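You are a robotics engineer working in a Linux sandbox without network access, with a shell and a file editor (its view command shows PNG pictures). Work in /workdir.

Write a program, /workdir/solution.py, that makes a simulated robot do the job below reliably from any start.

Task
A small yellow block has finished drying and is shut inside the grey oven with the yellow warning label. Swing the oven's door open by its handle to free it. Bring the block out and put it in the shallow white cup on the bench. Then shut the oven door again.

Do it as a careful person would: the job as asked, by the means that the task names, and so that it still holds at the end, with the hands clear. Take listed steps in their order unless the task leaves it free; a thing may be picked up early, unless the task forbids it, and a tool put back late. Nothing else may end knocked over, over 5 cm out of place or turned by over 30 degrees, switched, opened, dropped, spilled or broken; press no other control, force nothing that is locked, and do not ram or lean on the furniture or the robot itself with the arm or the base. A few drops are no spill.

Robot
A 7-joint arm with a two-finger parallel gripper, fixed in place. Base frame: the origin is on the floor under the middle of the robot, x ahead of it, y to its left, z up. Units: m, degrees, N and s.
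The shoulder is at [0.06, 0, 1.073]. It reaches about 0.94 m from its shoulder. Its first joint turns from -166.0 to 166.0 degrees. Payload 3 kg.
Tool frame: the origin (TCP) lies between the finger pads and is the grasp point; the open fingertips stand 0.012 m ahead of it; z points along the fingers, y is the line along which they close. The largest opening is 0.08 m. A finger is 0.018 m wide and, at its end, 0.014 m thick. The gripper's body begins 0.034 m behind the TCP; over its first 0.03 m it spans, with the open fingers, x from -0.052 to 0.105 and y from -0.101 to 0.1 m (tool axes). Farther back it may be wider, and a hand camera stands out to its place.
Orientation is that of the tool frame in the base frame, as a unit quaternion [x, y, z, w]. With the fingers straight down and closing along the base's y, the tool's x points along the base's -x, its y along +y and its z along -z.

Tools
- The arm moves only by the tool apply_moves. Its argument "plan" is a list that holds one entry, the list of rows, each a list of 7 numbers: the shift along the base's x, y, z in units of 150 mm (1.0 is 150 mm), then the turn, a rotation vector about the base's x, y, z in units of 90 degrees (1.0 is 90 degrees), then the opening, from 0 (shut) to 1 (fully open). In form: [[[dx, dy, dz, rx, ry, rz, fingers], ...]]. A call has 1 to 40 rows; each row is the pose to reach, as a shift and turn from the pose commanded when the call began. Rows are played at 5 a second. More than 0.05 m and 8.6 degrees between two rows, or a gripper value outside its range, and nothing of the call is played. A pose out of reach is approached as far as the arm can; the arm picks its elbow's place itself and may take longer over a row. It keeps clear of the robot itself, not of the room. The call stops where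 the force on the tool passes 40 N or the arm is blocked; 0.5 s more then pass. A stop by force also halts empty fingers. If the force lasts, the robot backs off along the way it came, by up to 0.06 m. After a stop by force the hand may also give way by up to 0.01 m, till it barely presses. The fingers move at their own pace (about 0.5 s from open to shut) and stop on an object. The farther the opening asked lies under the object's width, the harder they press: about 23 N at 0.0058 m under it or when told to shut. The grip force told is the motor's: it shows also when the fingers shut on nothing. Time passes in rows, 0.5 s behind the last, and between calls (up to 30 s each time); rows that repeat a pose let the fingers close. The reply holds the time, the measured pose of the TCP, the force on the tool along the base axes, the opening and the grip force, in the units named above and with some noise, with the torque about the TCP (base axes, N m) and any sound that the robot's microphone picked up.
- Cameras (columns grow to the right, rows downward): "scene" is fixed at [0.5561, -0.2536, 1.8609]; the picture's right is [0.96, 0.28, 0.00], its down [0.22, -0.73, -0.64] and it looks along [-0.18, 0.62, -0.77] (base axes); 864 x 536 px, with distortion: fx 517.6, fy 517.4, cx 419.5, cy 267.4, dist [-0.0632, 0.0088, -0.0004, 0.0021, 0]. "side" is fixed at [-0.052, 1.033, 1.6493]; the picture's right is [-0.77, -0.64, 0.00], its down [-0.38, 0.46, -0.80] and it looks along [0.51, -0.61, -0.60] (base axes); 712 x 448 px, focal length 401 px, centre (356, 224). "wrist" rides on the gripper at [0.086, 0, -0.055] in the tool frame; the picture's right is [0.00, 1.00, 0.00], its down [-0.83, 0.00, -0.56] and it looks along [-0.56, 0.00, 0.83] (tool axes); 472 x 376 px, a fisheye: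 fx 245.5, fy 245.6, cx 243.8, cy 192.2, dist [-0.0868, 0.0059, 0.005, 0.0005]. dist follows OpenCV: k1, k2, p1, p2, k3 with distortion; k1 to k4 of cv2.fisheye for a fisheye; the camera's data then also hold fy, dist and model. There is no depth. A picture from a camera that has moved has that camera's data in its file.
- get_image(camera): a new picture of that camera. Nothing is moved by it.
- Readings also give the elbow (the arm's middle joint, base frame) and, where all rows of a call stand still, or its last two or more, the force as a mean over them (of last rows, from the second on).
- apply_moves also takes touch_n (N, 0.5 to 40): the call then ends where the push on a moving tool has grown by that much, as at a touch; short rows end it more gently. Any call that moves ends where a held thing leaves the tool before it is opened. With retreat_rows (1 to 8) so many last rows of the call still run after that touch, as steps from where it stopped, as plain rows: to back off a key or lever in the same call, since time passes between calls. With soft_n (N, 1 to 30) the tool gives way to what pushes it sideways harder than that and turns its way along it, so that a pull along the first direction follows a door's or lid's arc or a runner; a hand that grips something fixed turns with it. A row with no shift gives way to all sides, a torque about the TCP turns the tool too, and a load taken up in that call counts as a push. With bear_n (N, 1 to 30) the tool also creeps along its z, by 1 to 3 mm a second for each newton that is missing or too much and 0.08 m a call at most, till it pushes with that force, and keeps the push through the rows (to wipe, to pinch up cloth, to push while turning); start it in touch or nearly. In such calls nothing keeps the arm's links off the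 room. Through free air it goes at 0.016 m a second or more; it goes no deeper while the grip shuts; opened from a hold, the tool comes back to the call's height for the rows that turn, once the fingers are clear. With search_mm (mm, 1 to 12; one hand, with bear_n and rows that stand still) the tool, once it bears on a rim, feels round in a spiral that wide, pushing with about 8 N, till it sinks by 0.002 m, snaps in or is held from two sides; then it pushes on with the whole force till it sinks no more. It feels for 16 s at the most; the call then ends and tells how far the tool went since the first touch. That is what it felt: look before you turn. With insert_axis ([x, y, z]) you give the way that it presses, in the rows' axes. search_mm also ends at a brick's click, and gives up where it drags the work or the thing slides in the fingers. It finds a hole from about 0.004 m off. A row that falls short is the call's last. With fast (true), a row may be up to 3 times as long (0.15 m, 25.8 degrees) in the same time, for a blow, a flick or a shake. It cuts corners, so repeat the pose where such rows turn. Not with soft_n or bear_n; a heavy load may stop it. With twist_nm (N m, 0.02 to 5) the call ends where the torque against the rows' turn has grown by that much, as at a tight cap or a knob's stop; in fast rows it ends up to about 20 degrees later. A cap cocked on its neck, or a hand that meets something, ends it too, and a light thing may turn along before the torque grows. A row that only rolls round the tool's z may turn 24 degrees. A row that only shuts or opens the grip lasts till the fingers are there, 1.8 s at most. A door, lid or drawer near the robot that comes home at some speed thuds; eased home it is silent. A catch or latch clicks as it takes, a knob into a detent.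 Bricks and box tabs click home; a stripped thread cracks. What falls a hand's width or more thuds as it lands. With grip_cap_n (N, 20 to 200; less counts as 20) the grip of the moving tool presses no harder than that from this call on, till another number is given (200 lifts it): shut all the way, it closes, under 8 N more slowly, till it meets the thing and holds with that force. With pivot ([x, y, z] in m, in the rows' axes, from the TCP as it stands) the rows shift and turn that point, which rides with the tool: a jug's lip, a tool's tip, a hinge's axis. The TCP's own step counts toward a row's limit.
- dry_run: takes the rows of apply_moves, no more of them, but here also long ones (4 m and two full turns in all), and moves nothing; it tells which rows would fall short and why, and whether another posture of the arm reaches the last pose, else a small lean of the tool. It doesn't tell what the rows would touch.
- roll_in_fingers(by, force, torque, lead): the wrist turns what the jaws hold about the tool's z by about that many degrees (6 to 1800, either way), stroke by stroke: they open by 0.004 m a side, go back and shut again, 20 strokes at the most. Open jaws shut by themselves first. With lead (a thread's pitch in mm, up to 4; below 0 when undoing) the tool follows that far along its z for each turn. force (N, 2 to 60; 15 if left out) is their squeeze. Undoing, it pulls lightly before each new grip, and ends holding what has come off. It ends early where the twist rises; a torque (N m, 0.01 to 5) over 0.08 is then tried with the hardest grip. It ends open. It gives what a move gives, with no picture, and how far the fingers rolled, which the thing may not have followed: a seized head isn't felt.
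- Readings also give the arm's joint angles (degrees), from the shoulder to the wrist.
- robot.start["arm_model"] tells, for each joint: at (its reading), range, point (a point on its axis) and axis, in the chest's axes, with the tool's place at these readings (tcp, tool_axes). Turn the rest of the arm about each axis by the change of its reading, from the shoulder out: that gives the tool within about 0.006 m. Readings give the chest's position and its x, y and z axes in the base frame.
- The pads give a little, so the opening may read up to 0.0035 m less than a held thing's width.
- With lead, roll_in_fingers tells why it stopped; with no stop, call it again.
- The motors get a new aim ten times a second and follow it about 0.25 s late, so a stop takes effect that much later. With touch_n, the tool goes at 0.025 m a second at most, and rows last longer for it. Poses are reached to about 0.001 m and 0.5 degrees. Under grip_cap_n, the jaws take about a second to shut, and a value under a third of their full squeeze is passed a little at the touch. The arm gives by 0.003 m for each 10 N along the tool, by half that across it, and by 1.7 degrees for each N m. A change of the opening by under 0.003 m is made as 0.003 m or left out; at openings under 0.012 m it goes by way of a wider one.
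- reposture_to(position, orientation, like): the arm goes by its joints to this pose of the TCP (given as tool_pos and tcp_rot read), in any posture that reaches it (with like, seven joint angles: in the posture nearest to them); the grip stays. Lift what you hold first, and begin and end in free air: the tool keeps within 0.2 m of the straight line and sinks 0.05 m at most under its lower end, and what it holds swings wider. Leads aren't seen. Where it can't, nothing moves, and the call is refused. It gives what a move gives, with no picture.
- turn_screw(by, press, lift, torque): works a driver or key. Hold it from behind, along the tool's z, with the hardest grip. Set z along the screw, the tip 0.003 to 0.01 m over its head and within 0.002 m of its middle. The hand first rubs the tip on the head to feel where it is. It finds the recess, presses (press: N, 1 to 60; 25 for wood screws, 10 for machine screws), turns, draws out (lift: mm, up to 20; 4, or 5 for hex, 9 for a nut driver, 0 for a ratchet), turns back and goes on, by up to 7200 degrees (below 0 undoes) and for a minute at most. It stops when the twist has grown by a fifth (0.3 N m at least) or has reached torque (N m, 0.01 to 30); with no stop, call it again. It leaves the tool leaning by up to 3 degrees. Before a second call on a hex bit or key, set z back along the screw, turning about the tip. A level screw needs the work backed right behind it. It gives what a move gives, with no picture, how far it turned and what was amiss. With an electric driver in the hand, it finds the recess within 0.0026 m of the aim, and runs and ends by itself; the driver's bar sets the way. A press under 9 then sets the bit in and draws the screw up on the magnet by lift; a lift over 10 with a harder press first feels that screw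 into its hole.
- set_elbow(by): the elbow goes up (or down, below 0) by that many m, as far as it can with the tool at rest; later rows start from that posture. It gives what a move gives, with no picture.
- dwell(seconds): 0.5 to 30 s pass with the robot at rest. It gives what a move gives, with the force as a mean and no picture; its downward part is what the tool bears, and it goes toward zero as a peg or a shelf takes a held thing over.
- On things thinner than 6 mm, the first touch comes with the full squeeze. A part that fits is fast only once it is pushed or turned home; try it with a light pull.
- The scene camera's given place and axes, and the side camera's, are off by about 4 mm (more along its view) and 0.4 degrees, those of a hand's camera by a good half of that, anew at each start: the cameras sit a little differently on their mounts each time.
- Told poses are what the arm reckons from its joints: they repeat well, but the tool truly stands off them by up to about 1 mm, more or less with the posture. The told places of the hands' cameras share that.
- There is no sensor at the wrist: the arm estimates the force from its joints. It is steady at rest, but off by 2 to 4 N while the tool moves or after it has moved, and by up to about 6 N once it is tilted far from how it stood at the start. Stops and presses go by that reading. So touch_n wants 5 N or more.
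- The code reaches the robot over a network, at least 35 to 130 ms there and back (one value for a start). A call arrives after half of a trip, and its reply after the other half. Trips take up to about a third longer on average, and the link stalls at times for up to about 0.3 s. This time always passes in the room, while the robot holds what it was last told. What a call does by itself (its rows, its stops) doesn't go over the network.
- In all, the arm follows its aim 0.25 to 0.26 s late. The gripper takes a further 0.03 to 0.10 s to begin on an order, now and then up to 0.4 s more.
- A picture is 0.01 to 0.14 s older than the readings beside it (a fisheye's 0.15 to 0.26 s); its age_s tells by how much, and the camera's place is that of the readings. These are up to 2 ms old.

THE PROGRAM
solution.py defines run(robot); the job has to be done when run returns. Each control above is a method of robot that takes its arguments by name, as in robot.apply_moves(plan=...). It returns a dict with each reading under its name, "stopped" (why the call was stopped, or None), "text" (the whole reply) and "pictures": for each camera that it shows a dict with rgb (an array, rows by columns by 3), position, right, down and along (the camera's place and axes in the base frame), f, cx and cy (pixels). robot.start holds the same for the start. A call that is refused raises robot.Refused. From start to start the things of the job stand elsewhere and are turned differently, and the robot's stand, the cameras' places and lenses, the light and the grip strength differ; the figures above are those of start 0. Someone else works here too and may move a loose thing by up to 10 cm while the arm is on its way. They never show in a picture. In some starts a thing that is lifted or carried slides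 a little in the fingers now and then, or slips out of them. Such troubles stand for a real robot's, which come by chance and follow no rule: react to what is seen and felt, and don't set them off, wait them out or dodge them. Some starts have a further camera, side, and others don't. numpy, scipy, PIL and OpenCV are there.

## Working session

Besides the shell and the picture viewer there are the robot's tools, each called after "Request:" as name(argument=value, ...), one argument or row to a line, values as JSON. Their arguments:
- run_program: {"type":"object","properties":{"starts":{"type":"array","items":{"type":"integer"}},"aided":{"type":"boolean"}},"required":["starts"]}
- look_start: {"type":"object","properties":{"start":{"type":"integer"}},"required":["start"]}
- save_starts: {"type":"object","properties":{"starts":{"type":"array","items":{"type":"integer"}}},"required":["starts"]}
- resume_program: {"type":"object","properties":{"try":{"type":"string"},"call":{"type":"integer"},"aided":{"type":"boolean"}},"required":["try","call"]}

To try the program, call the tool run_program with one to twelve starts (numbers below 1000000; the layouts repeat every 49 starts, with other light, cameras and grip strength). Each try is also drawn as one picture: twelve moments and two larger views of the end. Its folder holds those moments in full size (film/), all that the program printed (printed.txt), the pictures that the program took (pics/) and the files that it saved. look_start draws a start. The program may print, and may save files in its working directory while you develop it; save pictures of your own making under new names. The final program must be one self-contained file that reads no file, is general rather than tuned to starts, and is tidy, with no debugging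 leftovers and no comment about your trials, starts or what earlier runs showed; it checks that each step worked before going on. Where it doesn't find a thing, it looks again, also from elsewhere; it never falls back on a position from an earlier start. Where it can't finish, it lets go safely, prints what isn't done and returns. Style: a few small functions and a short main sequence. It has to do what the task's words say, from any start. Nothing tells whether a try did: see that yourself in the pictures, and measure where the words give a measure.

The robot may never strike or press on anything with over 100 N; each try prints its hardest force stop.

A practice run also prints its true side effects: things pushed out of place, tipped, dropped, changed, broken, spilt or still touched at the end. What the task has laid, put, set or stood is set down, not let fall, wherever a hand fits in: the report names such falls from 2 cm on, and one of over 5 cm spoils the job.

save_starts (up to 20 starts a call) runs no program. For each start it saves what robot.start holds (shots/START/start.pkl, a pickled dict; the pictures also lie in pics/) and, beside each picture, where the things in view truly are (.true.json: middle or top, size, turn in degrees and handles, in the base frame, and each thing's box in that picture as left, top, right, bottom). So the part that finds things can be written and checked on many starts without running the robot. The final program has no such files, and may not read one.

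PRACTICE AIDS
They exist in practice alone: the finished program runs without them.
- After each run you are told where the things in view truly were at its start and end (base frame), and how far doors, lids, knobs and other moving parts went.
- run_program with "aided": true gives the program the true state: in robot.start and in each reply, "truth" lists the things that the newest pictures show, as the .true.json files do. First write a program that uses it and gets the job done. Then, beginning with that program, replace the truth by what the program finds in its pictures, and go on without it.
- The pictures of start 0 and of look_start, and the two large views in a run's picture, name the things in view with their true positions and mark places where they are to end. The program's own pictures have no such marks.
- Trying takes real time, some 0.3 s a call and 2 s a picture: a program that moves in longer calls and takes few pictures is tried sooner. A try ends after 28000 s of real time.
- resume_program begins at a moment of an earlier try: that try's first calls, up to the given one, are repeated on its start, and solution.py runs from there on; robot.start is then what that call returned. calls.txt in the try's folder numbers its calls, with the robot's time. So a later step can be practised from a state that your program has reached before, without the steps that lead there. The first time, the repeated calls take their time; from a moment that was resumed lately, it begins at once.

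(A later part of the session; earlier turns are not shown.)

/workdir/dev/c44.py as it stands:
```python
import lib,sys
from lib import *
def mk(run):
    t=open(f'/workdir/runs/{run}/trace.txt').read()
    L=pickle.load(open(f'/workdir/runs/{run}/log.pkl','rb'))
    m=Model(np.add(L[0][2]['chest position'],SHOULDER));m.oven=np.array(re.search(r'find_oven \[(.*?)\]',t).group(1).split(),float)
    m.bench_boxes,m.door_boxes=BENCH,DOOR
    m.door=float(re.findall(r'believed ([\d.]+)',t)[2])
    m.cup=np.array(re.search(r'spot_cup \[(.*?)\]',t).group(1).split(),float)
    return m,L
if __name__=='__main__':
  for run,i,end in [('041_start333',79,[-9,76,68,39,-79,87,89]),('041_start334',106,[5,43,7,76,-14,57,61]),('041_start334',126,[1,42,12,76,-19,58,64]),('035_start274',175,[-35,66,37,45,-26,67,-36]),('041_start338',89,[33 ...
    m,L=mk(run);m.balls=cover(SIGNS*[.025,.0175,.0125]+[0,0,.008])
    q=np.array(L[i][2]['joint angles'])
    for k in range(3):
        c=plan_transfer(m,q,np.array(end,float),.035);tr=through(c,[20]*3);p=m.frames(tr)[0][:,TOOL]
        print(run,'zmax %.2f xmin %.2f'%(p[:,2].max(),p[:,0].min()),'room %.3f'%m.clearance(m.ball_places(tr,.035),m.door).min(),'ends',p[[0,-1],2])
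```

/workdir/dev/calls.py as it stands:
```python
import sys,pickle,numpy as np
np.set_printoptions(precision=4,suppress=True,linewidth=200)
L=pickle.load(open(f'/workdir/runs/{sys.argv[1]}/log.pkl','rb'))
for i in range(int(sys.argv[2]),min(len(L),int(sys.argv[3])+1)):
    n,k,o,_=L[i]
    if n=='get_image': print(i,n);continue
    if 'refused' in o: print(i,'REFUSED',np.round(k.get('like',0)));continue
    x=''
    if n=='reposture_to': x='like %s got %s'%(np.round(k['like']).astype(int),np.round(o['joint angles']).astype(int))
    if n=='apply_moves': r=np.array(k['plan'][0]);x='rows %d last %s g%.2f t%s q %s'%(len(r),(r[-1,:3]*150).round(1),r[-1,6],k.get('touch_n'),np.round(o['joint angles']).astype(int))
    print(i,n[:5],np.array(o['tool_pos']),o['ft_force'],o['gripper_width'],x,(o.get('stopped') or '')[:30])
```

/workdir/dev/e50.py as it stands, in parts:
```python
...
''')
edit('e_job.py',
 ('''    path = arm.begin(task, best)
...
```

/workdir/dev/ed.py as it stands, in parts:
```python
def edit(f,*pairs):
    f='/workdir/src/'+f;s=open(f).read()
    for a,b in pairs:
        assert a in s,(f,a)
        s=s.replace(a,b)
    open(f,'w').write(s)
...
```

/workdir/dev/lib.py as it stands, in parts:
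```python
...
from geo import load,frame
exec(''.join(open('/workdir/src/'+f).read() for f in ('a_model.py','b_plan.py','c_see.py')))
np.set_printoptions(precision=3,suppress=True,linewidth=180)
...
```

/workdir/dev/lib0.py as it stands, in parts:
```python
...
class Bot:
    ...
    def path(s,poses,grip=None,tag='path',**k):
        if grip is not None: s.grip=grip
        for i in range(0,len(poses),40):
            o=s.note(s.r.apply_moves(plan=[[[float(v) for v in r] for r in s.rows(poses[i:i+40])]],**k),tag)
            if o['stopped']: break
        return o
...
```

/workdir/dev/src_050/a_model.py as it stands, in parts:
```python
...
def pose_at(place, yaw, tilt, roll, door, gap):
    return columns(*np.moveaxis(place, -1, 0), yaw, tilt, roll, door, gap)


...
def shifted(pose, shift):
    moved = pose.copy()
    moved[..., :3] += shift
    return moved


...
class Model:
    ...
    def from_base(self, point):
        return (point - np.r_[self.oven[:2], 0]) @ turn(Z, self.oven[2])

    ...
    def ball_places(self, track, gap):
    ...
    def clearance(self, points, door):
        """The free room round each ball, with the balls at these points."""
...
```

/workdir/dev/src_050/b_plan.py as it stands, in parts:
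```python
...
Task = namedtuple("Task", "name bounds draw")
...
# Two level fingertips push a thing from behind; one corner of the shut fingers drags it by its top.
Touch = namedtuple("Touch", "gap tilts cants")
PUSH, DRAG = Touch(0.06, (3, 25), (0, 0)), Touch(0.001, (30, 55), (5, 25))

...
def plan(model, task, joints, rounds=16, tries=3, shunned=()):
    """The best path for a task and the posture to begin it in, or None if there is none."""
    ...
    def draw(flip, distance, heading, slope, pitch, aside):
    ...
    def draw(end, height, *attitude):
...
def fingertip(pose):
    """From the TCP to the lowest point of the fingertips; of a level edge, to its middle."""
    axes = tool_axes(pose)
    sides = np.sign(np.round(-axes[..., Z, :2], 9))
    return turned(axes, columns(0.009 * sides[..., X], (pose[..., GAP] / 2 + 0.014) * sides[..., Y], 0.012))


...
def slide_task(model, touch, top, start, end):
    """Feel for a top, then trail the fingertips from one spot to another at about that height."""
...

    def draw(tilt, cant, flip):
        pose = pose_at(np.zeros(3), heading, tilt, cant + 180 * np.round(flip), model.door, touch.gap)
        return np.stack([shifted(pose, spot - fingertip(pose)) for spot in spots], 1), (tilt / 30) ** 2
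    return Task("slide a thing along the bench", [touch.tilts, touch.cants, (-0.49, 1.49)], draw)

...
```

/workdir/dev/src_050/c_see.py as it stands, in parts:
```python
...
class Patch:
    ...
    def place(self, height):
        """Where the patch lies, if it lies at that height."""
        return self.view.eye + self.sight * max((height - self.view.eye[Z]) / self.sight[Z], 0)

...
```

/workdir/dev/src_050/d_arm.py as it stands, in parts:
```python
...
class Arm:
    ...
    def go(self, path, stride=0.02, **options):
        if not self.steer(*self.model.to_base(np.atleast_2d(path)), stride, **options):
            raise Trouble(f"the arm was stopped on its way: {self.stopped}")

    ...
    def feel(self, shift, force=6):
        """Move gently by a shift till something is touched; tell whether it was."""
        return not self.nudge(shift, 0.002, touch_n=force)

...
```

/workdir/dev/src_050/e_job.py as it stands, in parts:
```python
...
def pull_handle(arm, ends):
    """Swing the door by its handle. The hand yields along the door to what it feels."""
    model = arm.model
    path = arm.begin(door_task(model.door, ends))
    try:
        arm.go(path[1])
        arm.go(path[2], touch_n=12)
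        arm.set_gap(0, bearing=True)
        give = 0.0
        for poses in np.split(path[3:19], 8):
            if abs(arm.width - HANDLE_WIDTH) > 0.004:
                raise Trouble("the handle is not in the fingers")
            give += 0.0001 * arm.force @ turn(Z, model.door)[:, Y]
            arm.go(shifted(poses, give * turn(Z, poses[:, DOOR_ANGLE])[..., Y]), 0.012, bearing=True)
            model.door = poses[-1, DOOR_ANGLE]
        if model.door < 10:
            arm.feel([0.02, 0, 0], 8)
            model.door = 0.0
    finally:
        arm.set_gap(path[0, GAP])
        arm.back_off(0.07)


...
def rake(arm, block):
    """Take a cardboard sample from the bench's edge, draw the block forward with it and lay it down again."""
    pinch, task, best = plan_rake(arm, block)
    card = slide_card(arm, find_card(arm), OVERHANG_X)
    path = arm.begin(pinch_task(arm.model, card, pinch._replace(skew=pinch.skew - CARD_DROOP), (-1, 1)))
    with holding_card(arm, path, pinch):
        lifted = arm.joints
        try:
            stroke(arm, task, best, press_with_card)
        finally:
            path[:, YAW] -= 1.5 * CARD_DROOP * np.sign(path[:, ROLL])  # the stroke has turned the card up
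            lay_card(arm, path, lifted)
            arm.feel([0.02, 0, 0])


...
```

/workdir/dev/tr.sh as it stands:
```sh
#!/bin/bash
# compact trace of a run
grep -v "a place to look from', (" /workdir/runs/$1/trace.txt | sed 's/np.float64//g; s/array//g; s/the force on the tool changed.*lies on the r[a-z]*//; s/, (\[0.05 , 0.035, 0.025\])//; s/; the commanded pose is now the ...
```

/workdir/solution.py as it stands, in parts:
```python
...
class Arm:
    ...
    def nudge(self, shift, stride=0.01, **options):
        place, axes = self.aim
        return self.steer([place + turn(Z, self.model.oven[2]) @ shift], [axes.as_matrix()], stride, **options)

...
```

View /workdir/runs/050_start1/pics/219_wrist.png

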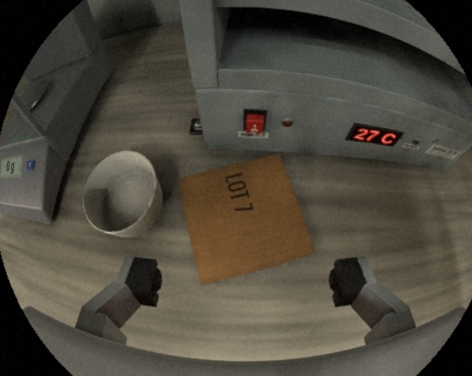

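View /workdir/runs/050_start1/film.png

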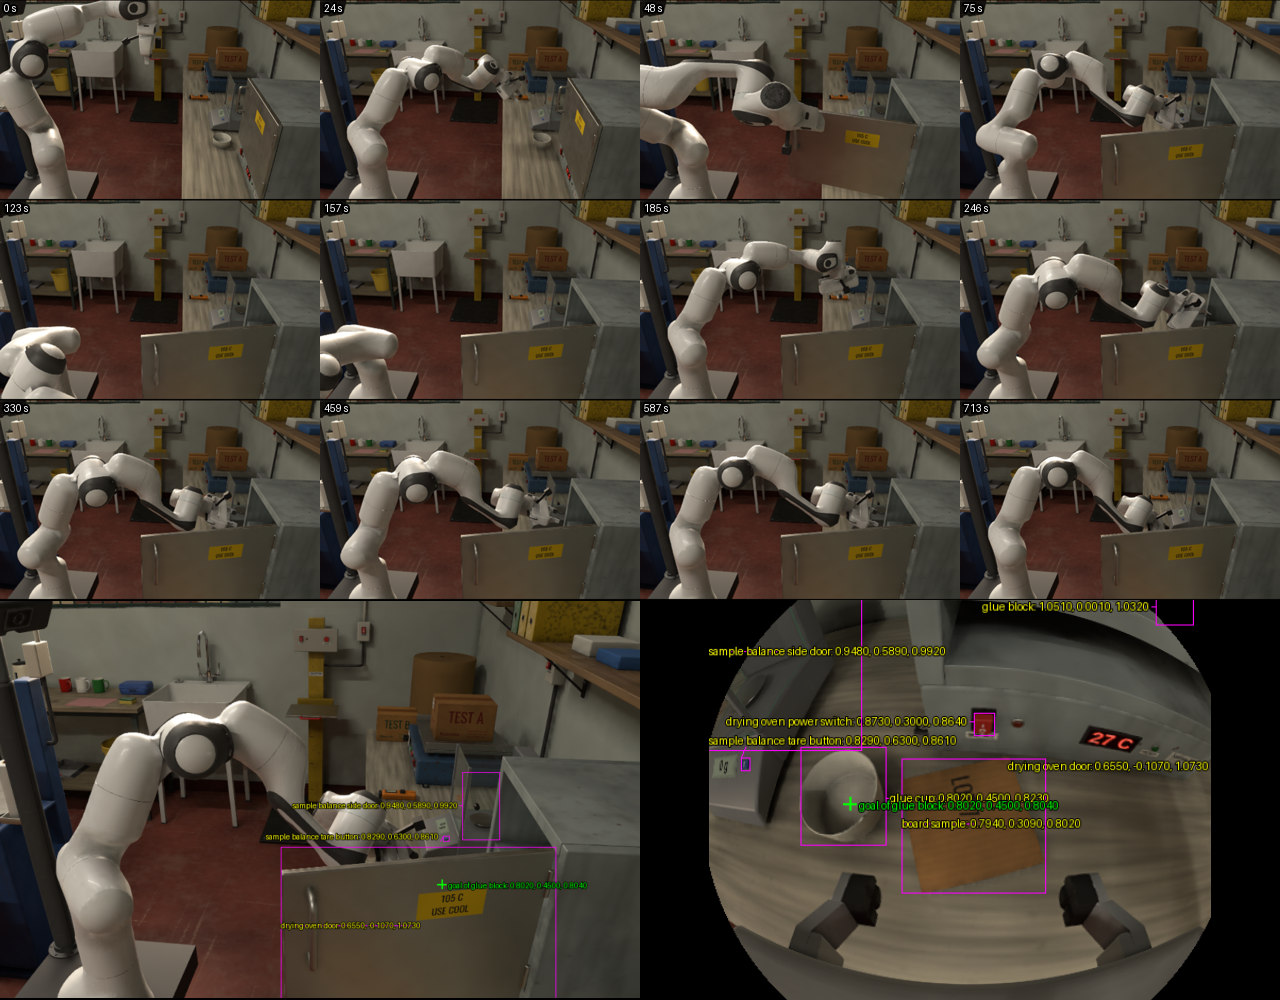

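```bash
cd /workdir/dev; cat > e51.py <<'E'
from ed import *
edit('b_plan.py',
('''Touch = namedtuple("Touch", "gap tilts cants")
PUSH, DRAG = Touch(0.06, (3, 25), (0, 0)), Touch(0.001, (30, 55), (5, 25))''',
'''Touch = namedtuple("Touch", "gap tilts cants skews")
PUSH, DRAG = Touch(0.06, (3, 25), (0, 0), (0, 0)), Touch(0.001, (30, 55), (5, 25), (-80, 80))'''),
('''    def draw(tilt, cant, flip):
        pose = pose_at(np.zeros(3), heading, tilt, cant + 180 * np.round(flip), model.door, touch.gap)
        return np.stack([shifted(pose, spot - fingertip(pose)) for spot in spots], 1), (tilt / 30) ** 2
    return Task("slide a thing along the bench", [touch.tilts, touch.cants, (-0.49, 1.49)], draw)''',
'''    def draw(tilt, cant, skew, flip):
        pose = pose_at(np.zeros(3), heading + skew, tilt, cant + 180 * np.round(flip), model.door, touch.gap)
        paths = np.stack([shifted(pose, spot - fingertip(pose)) for spot in spots], 1)
        return paths, (tilt / 30) ** 2 + (skew / 45) ** 2
    return Task("slide a thing along the bench", [touch.tilts, touch.cants, touch.skews, (-0.49, 1.49)], draw)'''))
edit('e_job.py',('''        arm.go(path[1])
        arm.feel([0, 0, -0.008], 5)''','''        arm.go(path[1], touch_n=12)
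        arm.feel([0, 0, -0.008], 5)'''))
E
python e51.py; cat lib.py | head -20; cat > c51.py <<'E'
from c44 import *
m,L=mk('050_start1')
q=np.array(L[182][2]['joint angles']) if 'joint angles' in L[182][2] else np.array(L[181][2]['joint angles'])
for top,way in [((-0.073,0.368),(0,-0.07)),((-0.06,0.368),(0,-0.07)),((-0.073,0.3),(-0.07,0)),((-0.055,0.1),(-0.07,0)),((-0.055,0.02),(0,0.07)),((-0.12,-0.02),(0,0.07))]:
    top=np.array([*top,0.804])
    p=plan(m,slide_task(m,DRAG,top,top,top+[*way,0]),q)
    print(top,way,p and (round(p.cost,1),p.numbers.round(1)))
E
python c51.py
```

```text
import sys,time,pickle
from geo import load,frame
exec(''.join(open('/workdir/src/'+f).read() for f in ('a_model.py','b_plan.py','c_see.py')))
np.set_printoptions(precision=3,suppress=True,linewidth=180)
def oven(s):
    o,R,a=frame(load(s)[1]['drying oven door']);return np.array([o[0],o[1],np.degrees(a)])
import glob,re,json
def runviews(run):
    from ov import rd
    t=open(f'/workdir/runs/{run}/trace.txt').read()
    ov=np.array(re.search(r'find_oven \[(.*?)\]',t).group(1).split(),float)
    L=pickle.load(open(f'/workdir/runs/{run}/log.pkl','rb'))
    ids=[i for i,l in enumerate(L) if l[0]=='get_image']
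    fs=[f for f in sorted(glob.glob(f'/workdir/runs/{run}/pics/*.png'),key=lambda f:int(f.split('/')[-1].split('_')[0])) if '/000_' not in f]
    return ov,{i:(f,(lambda f=f:View(rd(f),ov))) for i,f in zip(ids,fs)}
[-0.073  0.368  0.804] (0, -0.07) (np.float64(2.1), array([ 30. ,  25. , -27.6,  -0.1]))
[-0.06   0.368  0.804] (0, -0.07) (np.float64(2.4), array([ 30. ,  25. , -37. ,   0.3]))
[-0.073  0.3    0.804] (-0.07, 0) (np.float64(1.7), array([30. , 25. , -0.3,  0.6]))
[-0.055  0.1    0.804] (-0.07, 0) (np.float64(2.0), array([30. , 25. , -7.6,  0.3]))
[-0.055  0.02   0.804] (0, 0.07) (np.float64(13.4), array([55. ,  5. , 42.9,  1.5]))
[-0.12  -0.02   0.804] (0, 0.07) None
```

```bash
cd /workdir; cat src/*.py dev/spy2.py dev/x_drop2.py > solution.py; cat dev/x_drop2.py; cat dev/sm.sh
```

```text
_stroke = stroke
def stroke(arm, task, best, press):
    if press is press_with_card and not hasattr(arm, 'lost'):
        arm.lost = True
        arm.begin(task, best)
        arm.set_gap(0.03); arm.set_gap(0)
        raise Trouble('forced drop')
    return _stroke(arm, task, best, press)

#!/bin/bash
for d in /workdir/runs/$1_*; do echo "== $(basename $d): $(grep -c ' stroke ' $d/trace.txt) strokes, $(grep -c ' rake ' $d/trace.txt) rakes, $(grep -c ' take_block ' $d/trace.txt) takes, $(grep -c REFUSED $d/trace.txt) refused, Fmax $(grep -o 'Fmax [0-9]*' $d/trace.txt | cut -d' ' -f2 | sort -n | tail -1), $(tail -1 $d/trace.txt), door $(grep spot_door $d/trace.txt | tail -1 | sed 's/np.float64//g; s/array//g' | cut -d' ' -f3-14 | cut -c1-50)"; cut -c1-170 $d/printed.txt | grep -v "^The block lies in the cup"; done
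```

Request:
run_program(
  starts=[1,29,32],
)

```text
start 1: the program ran to its end; ended at 972 s after 447 calls; force stops 1, the hardest at 40 N; side effects: sample was dropped, not set down; picture: runs/051_start1/film.png
truly, at the start (base frame, m): drying oven door middle [0.869, 0.152, 1.073], turned to 0.0 degrees (shut 0.0, open 110.0); glue cup top [0.802, 0.45, 0.804], turned 108.0 degrees
truly, at the end (base frame, m): drying oven door middle [0.869, 0.152, 1.073], turned to -0.0 degrees (shut 0.0, open 110.0); glue block middle [0.802, 0.45, 0.816], turned 28.0 degrees; glue cup top [0.802, 0.45, 0.804], turned 108.0 degrees; board sample middle [0.688, -0.38, 0.802], turned -90.0 degrees; pressure gauge needle middle [0.826, -0.365, 0.875], turned to -0.0 degrees (shut 0.0, open 270.0); pump button middle [0.844, -0.48, 0.895], slid to -0.0 (shut 0.0, open 0.003); board sample middle [0.688, -0.18, 0.802], turned -90.0 degrees; board sample middle [0.688, -0.58, 0.802], turned -90.0 degrees; board strength tester power switch middle [0.843, -0.605, 0.894], turned to -12.0 degrees (shut -12.0, open 12.0); sample clamp ring middle [0.988, -0.48, 1.042], slid to 0.0 (shut 0.0, open 0.042); sample clamp lever middle [1.025, -0.48, 1.232], turned to 0.0 degrees (shut 0.0, open 80.0)
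truly, parts that move: drying oven door turns from 0 (shut) to 110 (open) degrees: 0 at the start, 0 to 104.4 on the way, -0 at the end; small made-up carton front flap turns from 0 (shut) to 150 (open) degrees: 100 at the start, 100 to 100 on the way, 100 at the end; drying oven power switch turns from -12 (shut) to 12 (open) degrees: -12 at the start, -12 to -12 on the way, -12 at the end; sample balance side door slides from 0 (shut) to 108 (open) mm: 0 at the start, 0 to 0 on the way, 0 at the end; sample balance tare button slides from 0 (shut) to 2 (open) mm: -0 at the start, -0 to -0 on the way, -0 at the end; drying oven wall switch turns from -12 (shut) to 12 (open) degrees: 12 at the start, 12 to 12 on the way, 12 at the end; sample clamp ring slides from 0 (shut) to 42 (open) mm: 0 at the start, 0 to 0 on the way, 0 at the end; sample clamp lever turns from 0 (shut) to 80 (open) degrees: 0 at the start, 0 to 0 on the way, 0 at the end
Trouble with the block: forced drop
Trouble with the block: the block is not squarely in the fingers
The block lies in the cup and the oven is shut.

start 29: the program ran to its end; ended at 932 s after 439 calls; force stops 0; side effects: sample was dropped, not set down; picture: runs/051_start29/film.png
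truly, at the start (base frame, m): drying oven door middle [0.651, -0.506, 1.073], turned to 0.0 degrees (shut 0.0, open 110.0); glue cup top [0.85, -0.243, 0.804], turned 39.0 degrees
truly, at the end (base frame, m): drying oven door middle [0.651, -0.506, 1.073], turned to -0.0 degrees (shut 0.0, open 110.0); glue block middle [0.848, -0.246, 0.816], turned -152.0 degrees; glue cup top [0.85, -0.243, 0.804], turned 39.0 degrees; board sample middle [0.149, -0.758, 0.802], turned -135.0 degrees; pressure gauge needle middle [0.256, -0.842, 0.875], turned to -0.0 degrees (shut 0.0, open 270.0); pump button middle [0.187, -0.936, 0.895], slid to -0.0 (shut 0.0, open 0.003); gauge zero button middle [0.144, -0.979, 0.895], slid to -0.0 (shut 0.0, open 0.003); board sample middle [0.288, -0.614, 0.802], turned -135.0 degrees; board sample middle [0.006, -0.897, 0.802], turned -135.0 degrees; board strength tester power switch middle [0.097, -1.024, 0.894], turned to -12.0 degrees (shut -12.0, open 12.0); sample clamp ring middle [0.288, -1.038, 1.042], slid to 0.0 (shut 0.0, open 0.042); sample clamp lever middle [0.314, -1.064, 1.232], turned to 0.0 degrees (shut 0.0, open 80.0)
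truly, parts that move: drying oven door turns from 0 (shut) to 110 (open) degrees: 0 at the start, 0 to 103.8 on the way, -0 at the end; small made-up carton front flap turns from 0 (shut) to 150 (open) degrees: 100 at the start, 100 to 100 on the way, 100 at the end; drying oven power switch turns from -12 (shut) to 12 (open) degrees: -12 at the start, -12 to -12 on the way, -12 at the end; sample balance side door slides from 0 (shut) to 108 (open) mm: 0 at the start, 0 to 0 on the way, 0 at the end; sample balance tare button slides from 0 (shut) to 2 (open) mm: -0 at the start, -0 to -0 on the way, -0 at the end; sample clamp lever turns from 0 (shut) to 80 (open) degrees: 0 at the start, 0 to 0 on the way, 0 at the end; pump button slides from 0 (shut) to 3 (open) mm: -0 at the start, -0 to -0 on the way, -0 at the end; sample clamp ring slides from 0 (shut) to 42 (open) mm: 0 at the start, 0 to 0 on the way, 0 at the end
Trouble with the block: forced drop
The block lies in the cup and the oven is shut.

start 32: the program ran to its end; ended at 1084 s after 499 calls; force stops 0; side effects: sample was dropped, not set down; picture: runs/051_start32/film.png
truly, at the start (base frame, m): drying oven door middle [0.819, 0.152, 1.073], turned to 0.0 degrees (shut 0.0, open 110.0); glue cup top [0.715, 0.455, 0.804], turned -91.0 degrees
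truly, at the end (base frame, m): drying oven door middle [0.819, 0.152, 1.073], turned to 0.0 degrees (shut 0.0, open 110.0); glue block middle [0.719, 0.454, 0.816], turned 47.0 degrees; glue cup top [0.715, 0.455, 0.804], turned -91.0 degrees; board sample middle [0.637, -0.382, 0.802], turned -91.0 degrees; pressure gauge needle middle [0.776, -0.365, 0.875], turned to -0.0 degrees (shut 0.0, open 270.0); pump button middle [0.794, -0.48, 0.895], slid to -0.0 (shut 0.0, open 0.003); board sample middle [0.638, -0.58, 0.802], turned -90.0 degrees; board sample middle [0.638, -0.18, 0.802], turned -90.0 degrees; board strength tester power switch middle [0.793, -0.605, 0.894], turned to -12.0 degrees (shut -12.0, open 12.0); sample clamp ring middle [0.938, -0.48, 1.042], slid to 0.0 (shut 0.0, open 0.042)
truly, parts that move: drying oven door turns from 0 (shut) to 110 (open) degrees: 0 at the start, 0 to 105.3 on the way, 0 at the end; drying oven power switch turns from -12 (shut) to 12 (open) degrees: -12 at the start, -12 to -12 on the way, -12 at the end; sample balance side door slides from 0 (shut) to 108 (open) mm: 0 at the start, 0 to 0 on the way, 0 at the end; sample balance tare button slides from 0 (shut) to 2 (open) mm: -0 at the start, -0 to -0 on the way, -0 at the end; sample clamp ring slides from 0 (shut) to 42 (open) mm: 0 at the start, 0 to 0 on the way, 0 at the end; pump button slides from 0 (shut) to 3 (open) mm: -0 at the start, -0 to -0 on the way, -0 at the end; board strength tester power switch turns from -12 (shut) to 12 (open) degrees: -12 at the start, -12 to -12 on the way, -12 at the end; pressure gauge needle turns from 0 (shut) to 270 (open) degrees: -0 at the start, -0 to -0 on the way, -0 at the end
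Trouble with the block: forced drop
Trouble with the block: the arm was stopped on its way: the held thing left the tool; the commanded pose is now the measured one
Trouble with the block: the arm was stopped on its way: the held thing left the tool; the commanded pose is now the measured one
Trouble with the block: the arm was stopped on its way: the held thing left the tool; the commanded pose is now the measured one
Trouble with the block: the arm was stopped on its way: the held thing left the tool; the commanded pose is now the measured one
The block has slipped from the fingers.
The block lies in the cup and the oven is shut.
```

```bash
cd /workdir/dev; grep -n "40 N" ../runs/051_start1/trace.txt | cut -c1-250; ./tr.sh 051_start1 200 | grep -B12 -A8 "40 N\|passed"; ./tr.sh 051_start32 160 | grep -v "plan" | sed -n 1,200p | grep -v spot_card
```

```text
56:  STOP 180 apply_moves None stopped in row 1: the force on the tool passed its limit at 40 N (the readings are from after the stop); the c [0.7, 1.4, -0.6] 0.0165
123 plan ('slide a thing along the bench', None) 3.2s
123 plan ('slide a thing along the bench', ((1.7), [30.0, 25.0, -11.753, 0.732], [-15, 45, 31, 92, -66, 32, -87])) 1.2s
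  STOP 129 apply_moves 5 stopped in row 5:  [-0.1, 0.2, 0.9] 0.0
131 slide ('Fmax 5', 0.0) 2.9s
136 spot_card Card(x=(-0.11771294341662669), y=(0.19305359311199186), yaw=(9.472406421579883), quarters=np.int64(2)) 0.0s
136 plan ('slide a thing along the bench', ((6.8), [25.0, 0.0, 0.0, 0.474], [-19, 38, 32, 106, -56, 24, 52])) 1.1s
  STOP 145 apply_moves 5 stopped in row 5:  [-0.6, 2.2, -1.1] 0.0601
147 slide ('Fmax 4', 0.0601) 1.9s
152 spot_card Card(x=(-0.253860320519931), y=(0.1990766229836517), yaw=(-0.15189709801687457), quarters=np.int64(2)) 0.0s
152 plan ('take the card', ((0.7), [-0.597], [54, 38, -12, 147, -135, 87, 98])) 0.7s
172 stroke ('Fmax 4', 0.0035) 3.0s
  STOP 179 apply_moves 6 stopped in row 6:  [0.6, 0.9, -0.1] 0.0035
  STOP 180 apply_moves None stopped in row 1: the force on the tool passed its limit at 40 N (the readings are from after the stop); the c [0.7, 1.4, -0.6] 0.0165
181 rake ('Fmax 5', 0.0306) 49.5s
188 spot_block (([0.061, 0.166, 1.032]), 91) 0.1s
188 plan ('take the block', ((3.6), [-1.111, -0.399, 38.792, 0.294, 43.629, -0.568, 0.003], [5, 26, 4, 90, -15, 26, 19])) 1.3s
198 take_block ('Fmax 3', 0.0495) 1.9s
198 plan ('set the block down', ((1.3), [-0.102, 0.284, 18.179, -3.643, 0.002], [11, 36, 5, 107, -21, 3, 18])) 0.9s
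205 put_block ('Fmax 2', 0.0535) 3.0s
210 spot_cup [-0.062  0.509  0.845] 0.0s
210 spot_block (([-0.097,  0.286,  0.812]), 108) 0.1s
4 spot_door ((-3.4), (([ 0.007,  0.005, -0.469]), (0.07113424948686277)), 'believed 0.0') 0.1s
8 spot_door ((-2.2), (([ 0.009,  0.004, -0.351]), (0.066216043034703)), 'believed 0.0') 0.0s
8 find_oven [ 0.812 -0.061 -0.363] 3.8s
12 spot_cup [-0.1    0.518  0.845] 0.1s
29 pull_handle ('Fmax 4', 0.04) 4.5s
34 spot_door ((105.6), (([  0.003,   0.002, 105.307]), (0.05890317350839336)), 'believed 105.0') 0.1s
40 spot_block (([0.253, 0.325, 1.032]), 38) 0.1s
44 spot_block (([0.252, 0.33 , 1.032]), 34) 0.1s
  STOP 57 apply_moves 5 stopped in row 5:  [-0.5, 0.6, 0.1] 0.0598
59 slide ('Fmax 4', 0.0601) 1.9s
  STOP 95 apply_moves 6 stopped in row 7:  [-3.1, -0.9, -0.3] 0.0
97 rake TROUBLE forced drop
  REFUSED 102 reposture_to it found no way there; nothing moved
107 spot_block (([0.248, 0.325, 1.032]), 38) 0.1s
  STOP 133 apply_moves 5 stopped in row 5:  [-0.8, 0.8, 1.8] 0.0
135 slide ('Fmax 6', 0.0) 2.7s
  STOP 146 apply_moves 5 stopped in row 5:  [-0.7, 1.0, 0.6] 0.0601
148 slide ('Fmax 3', 0.0601) 2.0s
  STOP 167 reposture_to None the held thing left the tool [-0.5, 0.0, -1.1] 0.0
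167 stroke TROUBLE the arm was stopped on its way: the held thing left the tool
  STOP 175 apply_moves 6 stopped in row 6:  [-2.7, -1.8, 0.5] 0.0
177 rake TROUBLE the arm was stopped on its way: the held thing left the tool
184 spot_block (([0.251, 0.327, 1.032]), 41) 0.1s
  STOP 194 apply_moves 5 stopped in row 5:  [-0.7, 0.8, 0.0] 0.0601
196 slide ('Fmax 3', 0.0601) 2.1s
  STOP 215 reposture_to None the held thing left the tool [-0.1, -0.5, -0.1] 0.0
215 stroke TROUBLE the arm was stopped on its way: the held thing left the tool
  STOP 223 apply_moves 6 stopped in row 7:  [-3.3, -0.9, 0.7] 0.0
225 rake TROUBLE the arm was stopped on its way: the held thing left the tool
232 spot_block (([0.25 , 0.327, 1.032]), 38) 0.1s
  STOP 253 apply_moves 5 stopped in row 5:  [-0.5, 0.2, 1.6] 0.0595
255 slide ('Fmax 3', 0.0595) 1.8s
283 stroke ('Fmax 4', 0.0037) 2.9s
  STOP 287 reposture_to None the held thing left the tool [-1.4, 1.4, 0.8] 0.0
289 rake TROUBLE the arm was stopped on its way: the held thing left the tool
297 spot_block (([0.078, 0.26 , 1.032]), 29) 0.1s
309 take_block ('Fmax 2', 0.0347) 2.0s
  STOP 311 reposture_to None the held thing left the tool [-1.5, -0.9, -0.6] 0.0
311 put_block TROUBLE the arm was stopped on its way: the held thing left the tool
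316 spot_cup [-0.098  0.51   0.845] 0.0s
316 spot_block (([-0.103,  0.252,  0.812]), 29) 0.1s
326 take_block ('Fmax 2', 0.0344) 1.9s
330 spot_cup [-0.098  0.516  0.845] 0.1s
335 put_block ('Fmax 6', 0.0394) 3.1s
340 spot_cup [-0.1    0.52   0.845] 0.0s
340 spot_block (([-0.1  ,  0.52 ,  0.817]), 0) 0.0s
  STOP 358 apply_moves 8 stopped in row 8:  [-2.2, 2.6, 1.4] 0.0121
360 pull_handle ('Fmax 4', 0.04) 5.6s
365 spot_door ((0.6), (([-0.001, -0.001,  0.097]), (0.06467653090001683)), 'believed 0.0') 0.1s
  STOP 375 apply_moves 5 stopped in row 5:  [-0.9, 0.8, 0.8] 0.0
377 slide ('Fmax 10', 0.0) 3.2s
  STOP 388 apply_moves 5 stopped in row 5:  [-0.1, 0.7, 0.3] 0.0601
390 slide ('Fmax 2', 0.0601) 1.7s
  STOP 401 apply_moves 5 stopped in row 5:  [-0.1, 0.4, 1.7] 0.0601
403 slide ('Fmax 2', 0.0601) 1.7s
428 relay_card ('Fmax 3', 0.0298) 20.5s
  STOP 440 apply_moves 5 stopped in row 5:  [-0.6, 1.0, 0.4] 0.0601
442 slide ('Fmax 3', 0.0601) 1.7s
  STOP 453 apply_moves 5 stopped in row 5:  [-0.4, 0.8, 1.8] 0.0601
455 slide ('Fmax 2', 0.0601) 1.6s
476 relay_card ('Fmax 3', 0.0298) 15.0s
  STOP 488 apply_moves 5 stopped in row 5:  [0.8, 0.0, 1.5] 0.0598
490 slide ('Fmax 2', 0.0598) 1.7s
499 return_cup ('Fmax 1', 0.08) 0.0s
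cpu 261 calls 500
```

```bash
cd /workdir/dev; python calls.py 051_start1 172 184; cat > c52.py <<'E'
from c44 import *
m,L=mk('051_start1')
for i in range(176,183):
    o=L[i][2]
    if 'tool_pos' not in o: continue
    q=np.array(o['joint angles'])
    pts=m.ball_places(q[None],o['gripper_width']); c=m.clearance(pts,m.door)[0]
    k=np.argsort(c)[:6]
    print(i,m.from_base(np.array(o['tool_pos'])).round(3),o['moment'],[(int(m.balls.link[j]),(m.balls.place[j]*1000).round().tolist(),round(float(c[j]),4)) for j in k])
print(L[180][2].get('text'))
E
python c52.py
```

```text
172 apply [0.7418 0.1668 1.0905] [2.4, 2.3, -2.3] 0.0035 rows 5 last [-96.5   1.1  10.4] g0.00 tNone q [   6   18   20  111 -109   64  -40] 
173 repos [0.71   0.2017 1.0896] [2.4, 1.2, -2.7] 0.0035 like [  15   16   15  116 -111   67  -14] got [  16   16   14  116 -111   67  -15] 
174 repos [0.6768 0.2315 1.0908] [2.0, 1.0, -1.1] 0.0035 like [  24   13   10  121 -112   69   11] got [  24   13   10  121 -112   70   11] 
175 repos [0.6702 0.2405 1.1363] [1.3, 2.4, -3.8] 0.0035 like [  31    9    4  122 -117   71   36] got [  29    9    6  122 -117   71   35] 
176 repos [0.6595 0.2474 1.1808] [3.1, 1.3, -2.7] 0.0035 like [  37    5   -2  124 -122   73   60] got [  29    5    7  124 -122   73   60] 
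177 repos [0.566  0.1884 0.8631] [2.0, 0.2, -1.4] 0.0035 like [  50   28  -16  144 -144   79   92] got [  48   28  -15  145 -144   79   91] 
178 apply [0.5682 0.1878 0.803 ] [1.5, 0.5, 0.6] 0.0035 rows 10 last [  1.2  -0.1 -60.6] g0.00 tNone q [  46   39  -14  141 -150   85   97] 
179 apply [0.5746 0.1876 0.8022] [0.6, 0.9, -0.1] 0.0035 rows 10 last [20.  -0.3  0. ] g0.00 t6 q [  46   39  -14  140 -150   84   97] stopped in row 6: the force on
180 apply [0.5743 0.1873 0.8027] [0.7, 1.4, -0.6] 0.0165 rows 3 last [0. 0. 0.] g0.38 tNone q [  46   39  -14  140 -150   84   97] stopped in row 1: the force on
181 apply [0.5138 0.1828 0.8032] [2.3, 1.0, -2.4] 0.0306 rows 6 last [-59.8  -5.2   0.1] g0.38 tNone q [  48   37  -11  149 -146   90   98] 
182 apply [0.5144 0.1823 0.8032] [2.0, 0.9, -2.0] 0.0801 rows 3 last [0. 0. 0.] g1.00 tNone q [  48   37  -11  149 -146   90   98] 
183 repos [0.4903 0.4141 0.9718] [1.7, -0.2, -0.7] 0.0801 like [  40   19   19  135 -128   82   78] got [  40   19   18  135 -128   82   78] 
184 repos [0.6209 0.394  1.0441] [2.0, 0.6, -1.0] 0.0801 like [  48   20   -3  119 -126   68   56] got [  47   20   -2  120 -126   68   56] 
176 [-0.205  0.302  1.181] [-0.09, -0.46, -0.07] [(0, [0.0, 0.0, -160.0], 0.088), (1, [0.0, 0.0, 75.0], 0.1146), (1, [0.0, -60.0, 40.0], 0.1472), (1, [0.0, 0.0, 30.0], 0.1502), (0, [0.0, 0.0, -95.0], 0.155), (1, [0.0, -120.0, 10.0], 0.1751)]
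177 [-0.298  0.242  0.863] [0.06, -0.03, 0.14] [(7, [7.0, 12.0, 10.0], 0.0478), (7, [-7.0, 12.0, 10.0], 0.0478), (7, [7.0, 12.0, -3.0], 0.0523), (7, [-7.0, 12.0, -3.0], 0.0523), (7, [7.0, 18.0, -14.0], 0.0536), (7, [-7.0, 18.0, -14.0], 0.0537)]
178 [-0.296  0.241  0.803] [0.02, 0.17, 0.22] [(7, [7.0, 3.0, 10.0], 0.0064), (7, [7.0, 12.0, 10.0], 0.0064), (7, [-7.0, 3.0, 10.0], 0.0078), (7, [-7.0, 12.0, 10.0], 0.0079), (7, [7.0, -3.0, 10.0], 0.009), (7, [-7.0, -3.0, 10.0], 0.0102)]
179 [-0.289  0.241  0.802] [-0.06, 0.0, -0.02] [(7, [7.0, 3.0, 10.0], -0.0006), (7, [7.0, 12.0, 10.0], -0.0006), (7, [-7.0, 3.0, 10.0], 0.0008), (7, [-7.0, 12.0, 10.0], 0.0008), (7, [7.0, -3.0, 10.0], 0.0046), (7, [-7.0, -3.0, 10.0], 0.0052)]
180 [-0.289  0.241  0.803] [-0.12, -0.03, 0.01] [(7, [7.0, 3.0, 10.0], 0.0002), (7, [7.0, 12.0, 10.0], 0.0002), (7, [-7.0, 3.0, 10.0], 0.0016), (7, [-7.0, 12.0, 10.0], 0.0016), (7, [7.0, -3.0, 10.0], 0.0114), (7, [-7.0, -3.0, 10.0], 0.0119)]
181 [-0.35   0.235  0.803] [0.01, -0.28, -0.07] [(7, [7.0, 3.0, 10.0], 0.06), (7, [7.0, 12.0, 10.0], 0.06), (7, [-7.0, 3.0, 10.0], 0.0614), (7, [-7.0, 12.0, 10.0], 0.0614), (7, [7.0, -3.0, 10.0], 0.0638), (7, [-7.0, -3.0, 10.0], 0.0652)]
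182 [-0.349  0.235  0.803] [-0.02, -0.25, 0.05] [(7, [7.0, 3.0, 10.0], 0.0598), (7, [7.0, 12.0, 10.0], 0.0598), (7, [-7.0, 3.0, 10.0], 0.0612), (7, [-7.0, 12.0, 10.0], 0.0612), (7, [7.0, 12.0, -3.0], 0.0727), (7, [-7.0, 12.0, -3.0], 0.0741)]
time: 414.8
tool_pos: [0.5743, 0.1873, 0.8027]
tcp_rot: [-0.52, 0.48, -0.476, 0.522]
ft_force: [0.7, 1.4, -0.6]
mean force: [-1.89, 0.89, 0.73]
moment: [-0.12, -0.03, 0.01]
gripper_width: 0.0165
grasp_force: 0.1
joint angles: [45.9, 39.2, -14.0, 139.9, -150.2, 84.0, 97.1]
elbow: [0.257, 0.1738, 1.2669]
joints allow a turn about the tool's z of: [30.0, -350.0]
chest position: [-0.0001, -0.0001, 1.0732]
chest axes: [[1.0, 0.0, 0.0], [0.0, 1.0, 0.0], [0.0, 0.0, 1.0]]
stops so far: 1, the hardest at 40 N
stopped in row 1: the force on the tool passed its limit at 40 N (the readings are from after the stop); the commanded pose is now the measured one
```

```bash
cd /workdir/dev; cat > e52.py <<'E'
from ed import *
edit('e_job.py',('''            arm.feel([0.02, 0, 0])
''','''            if arm.feel([0.02, 0, 0]):
                arm.nudge([-0.002, 0, 0])
'''))
E
python e52.py; cd ..; cat src/*.py dev/spy2.py > solution.py; python -c "import ast;ast.parse(open('solution.py').read())"
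```

```text
(no output)
```

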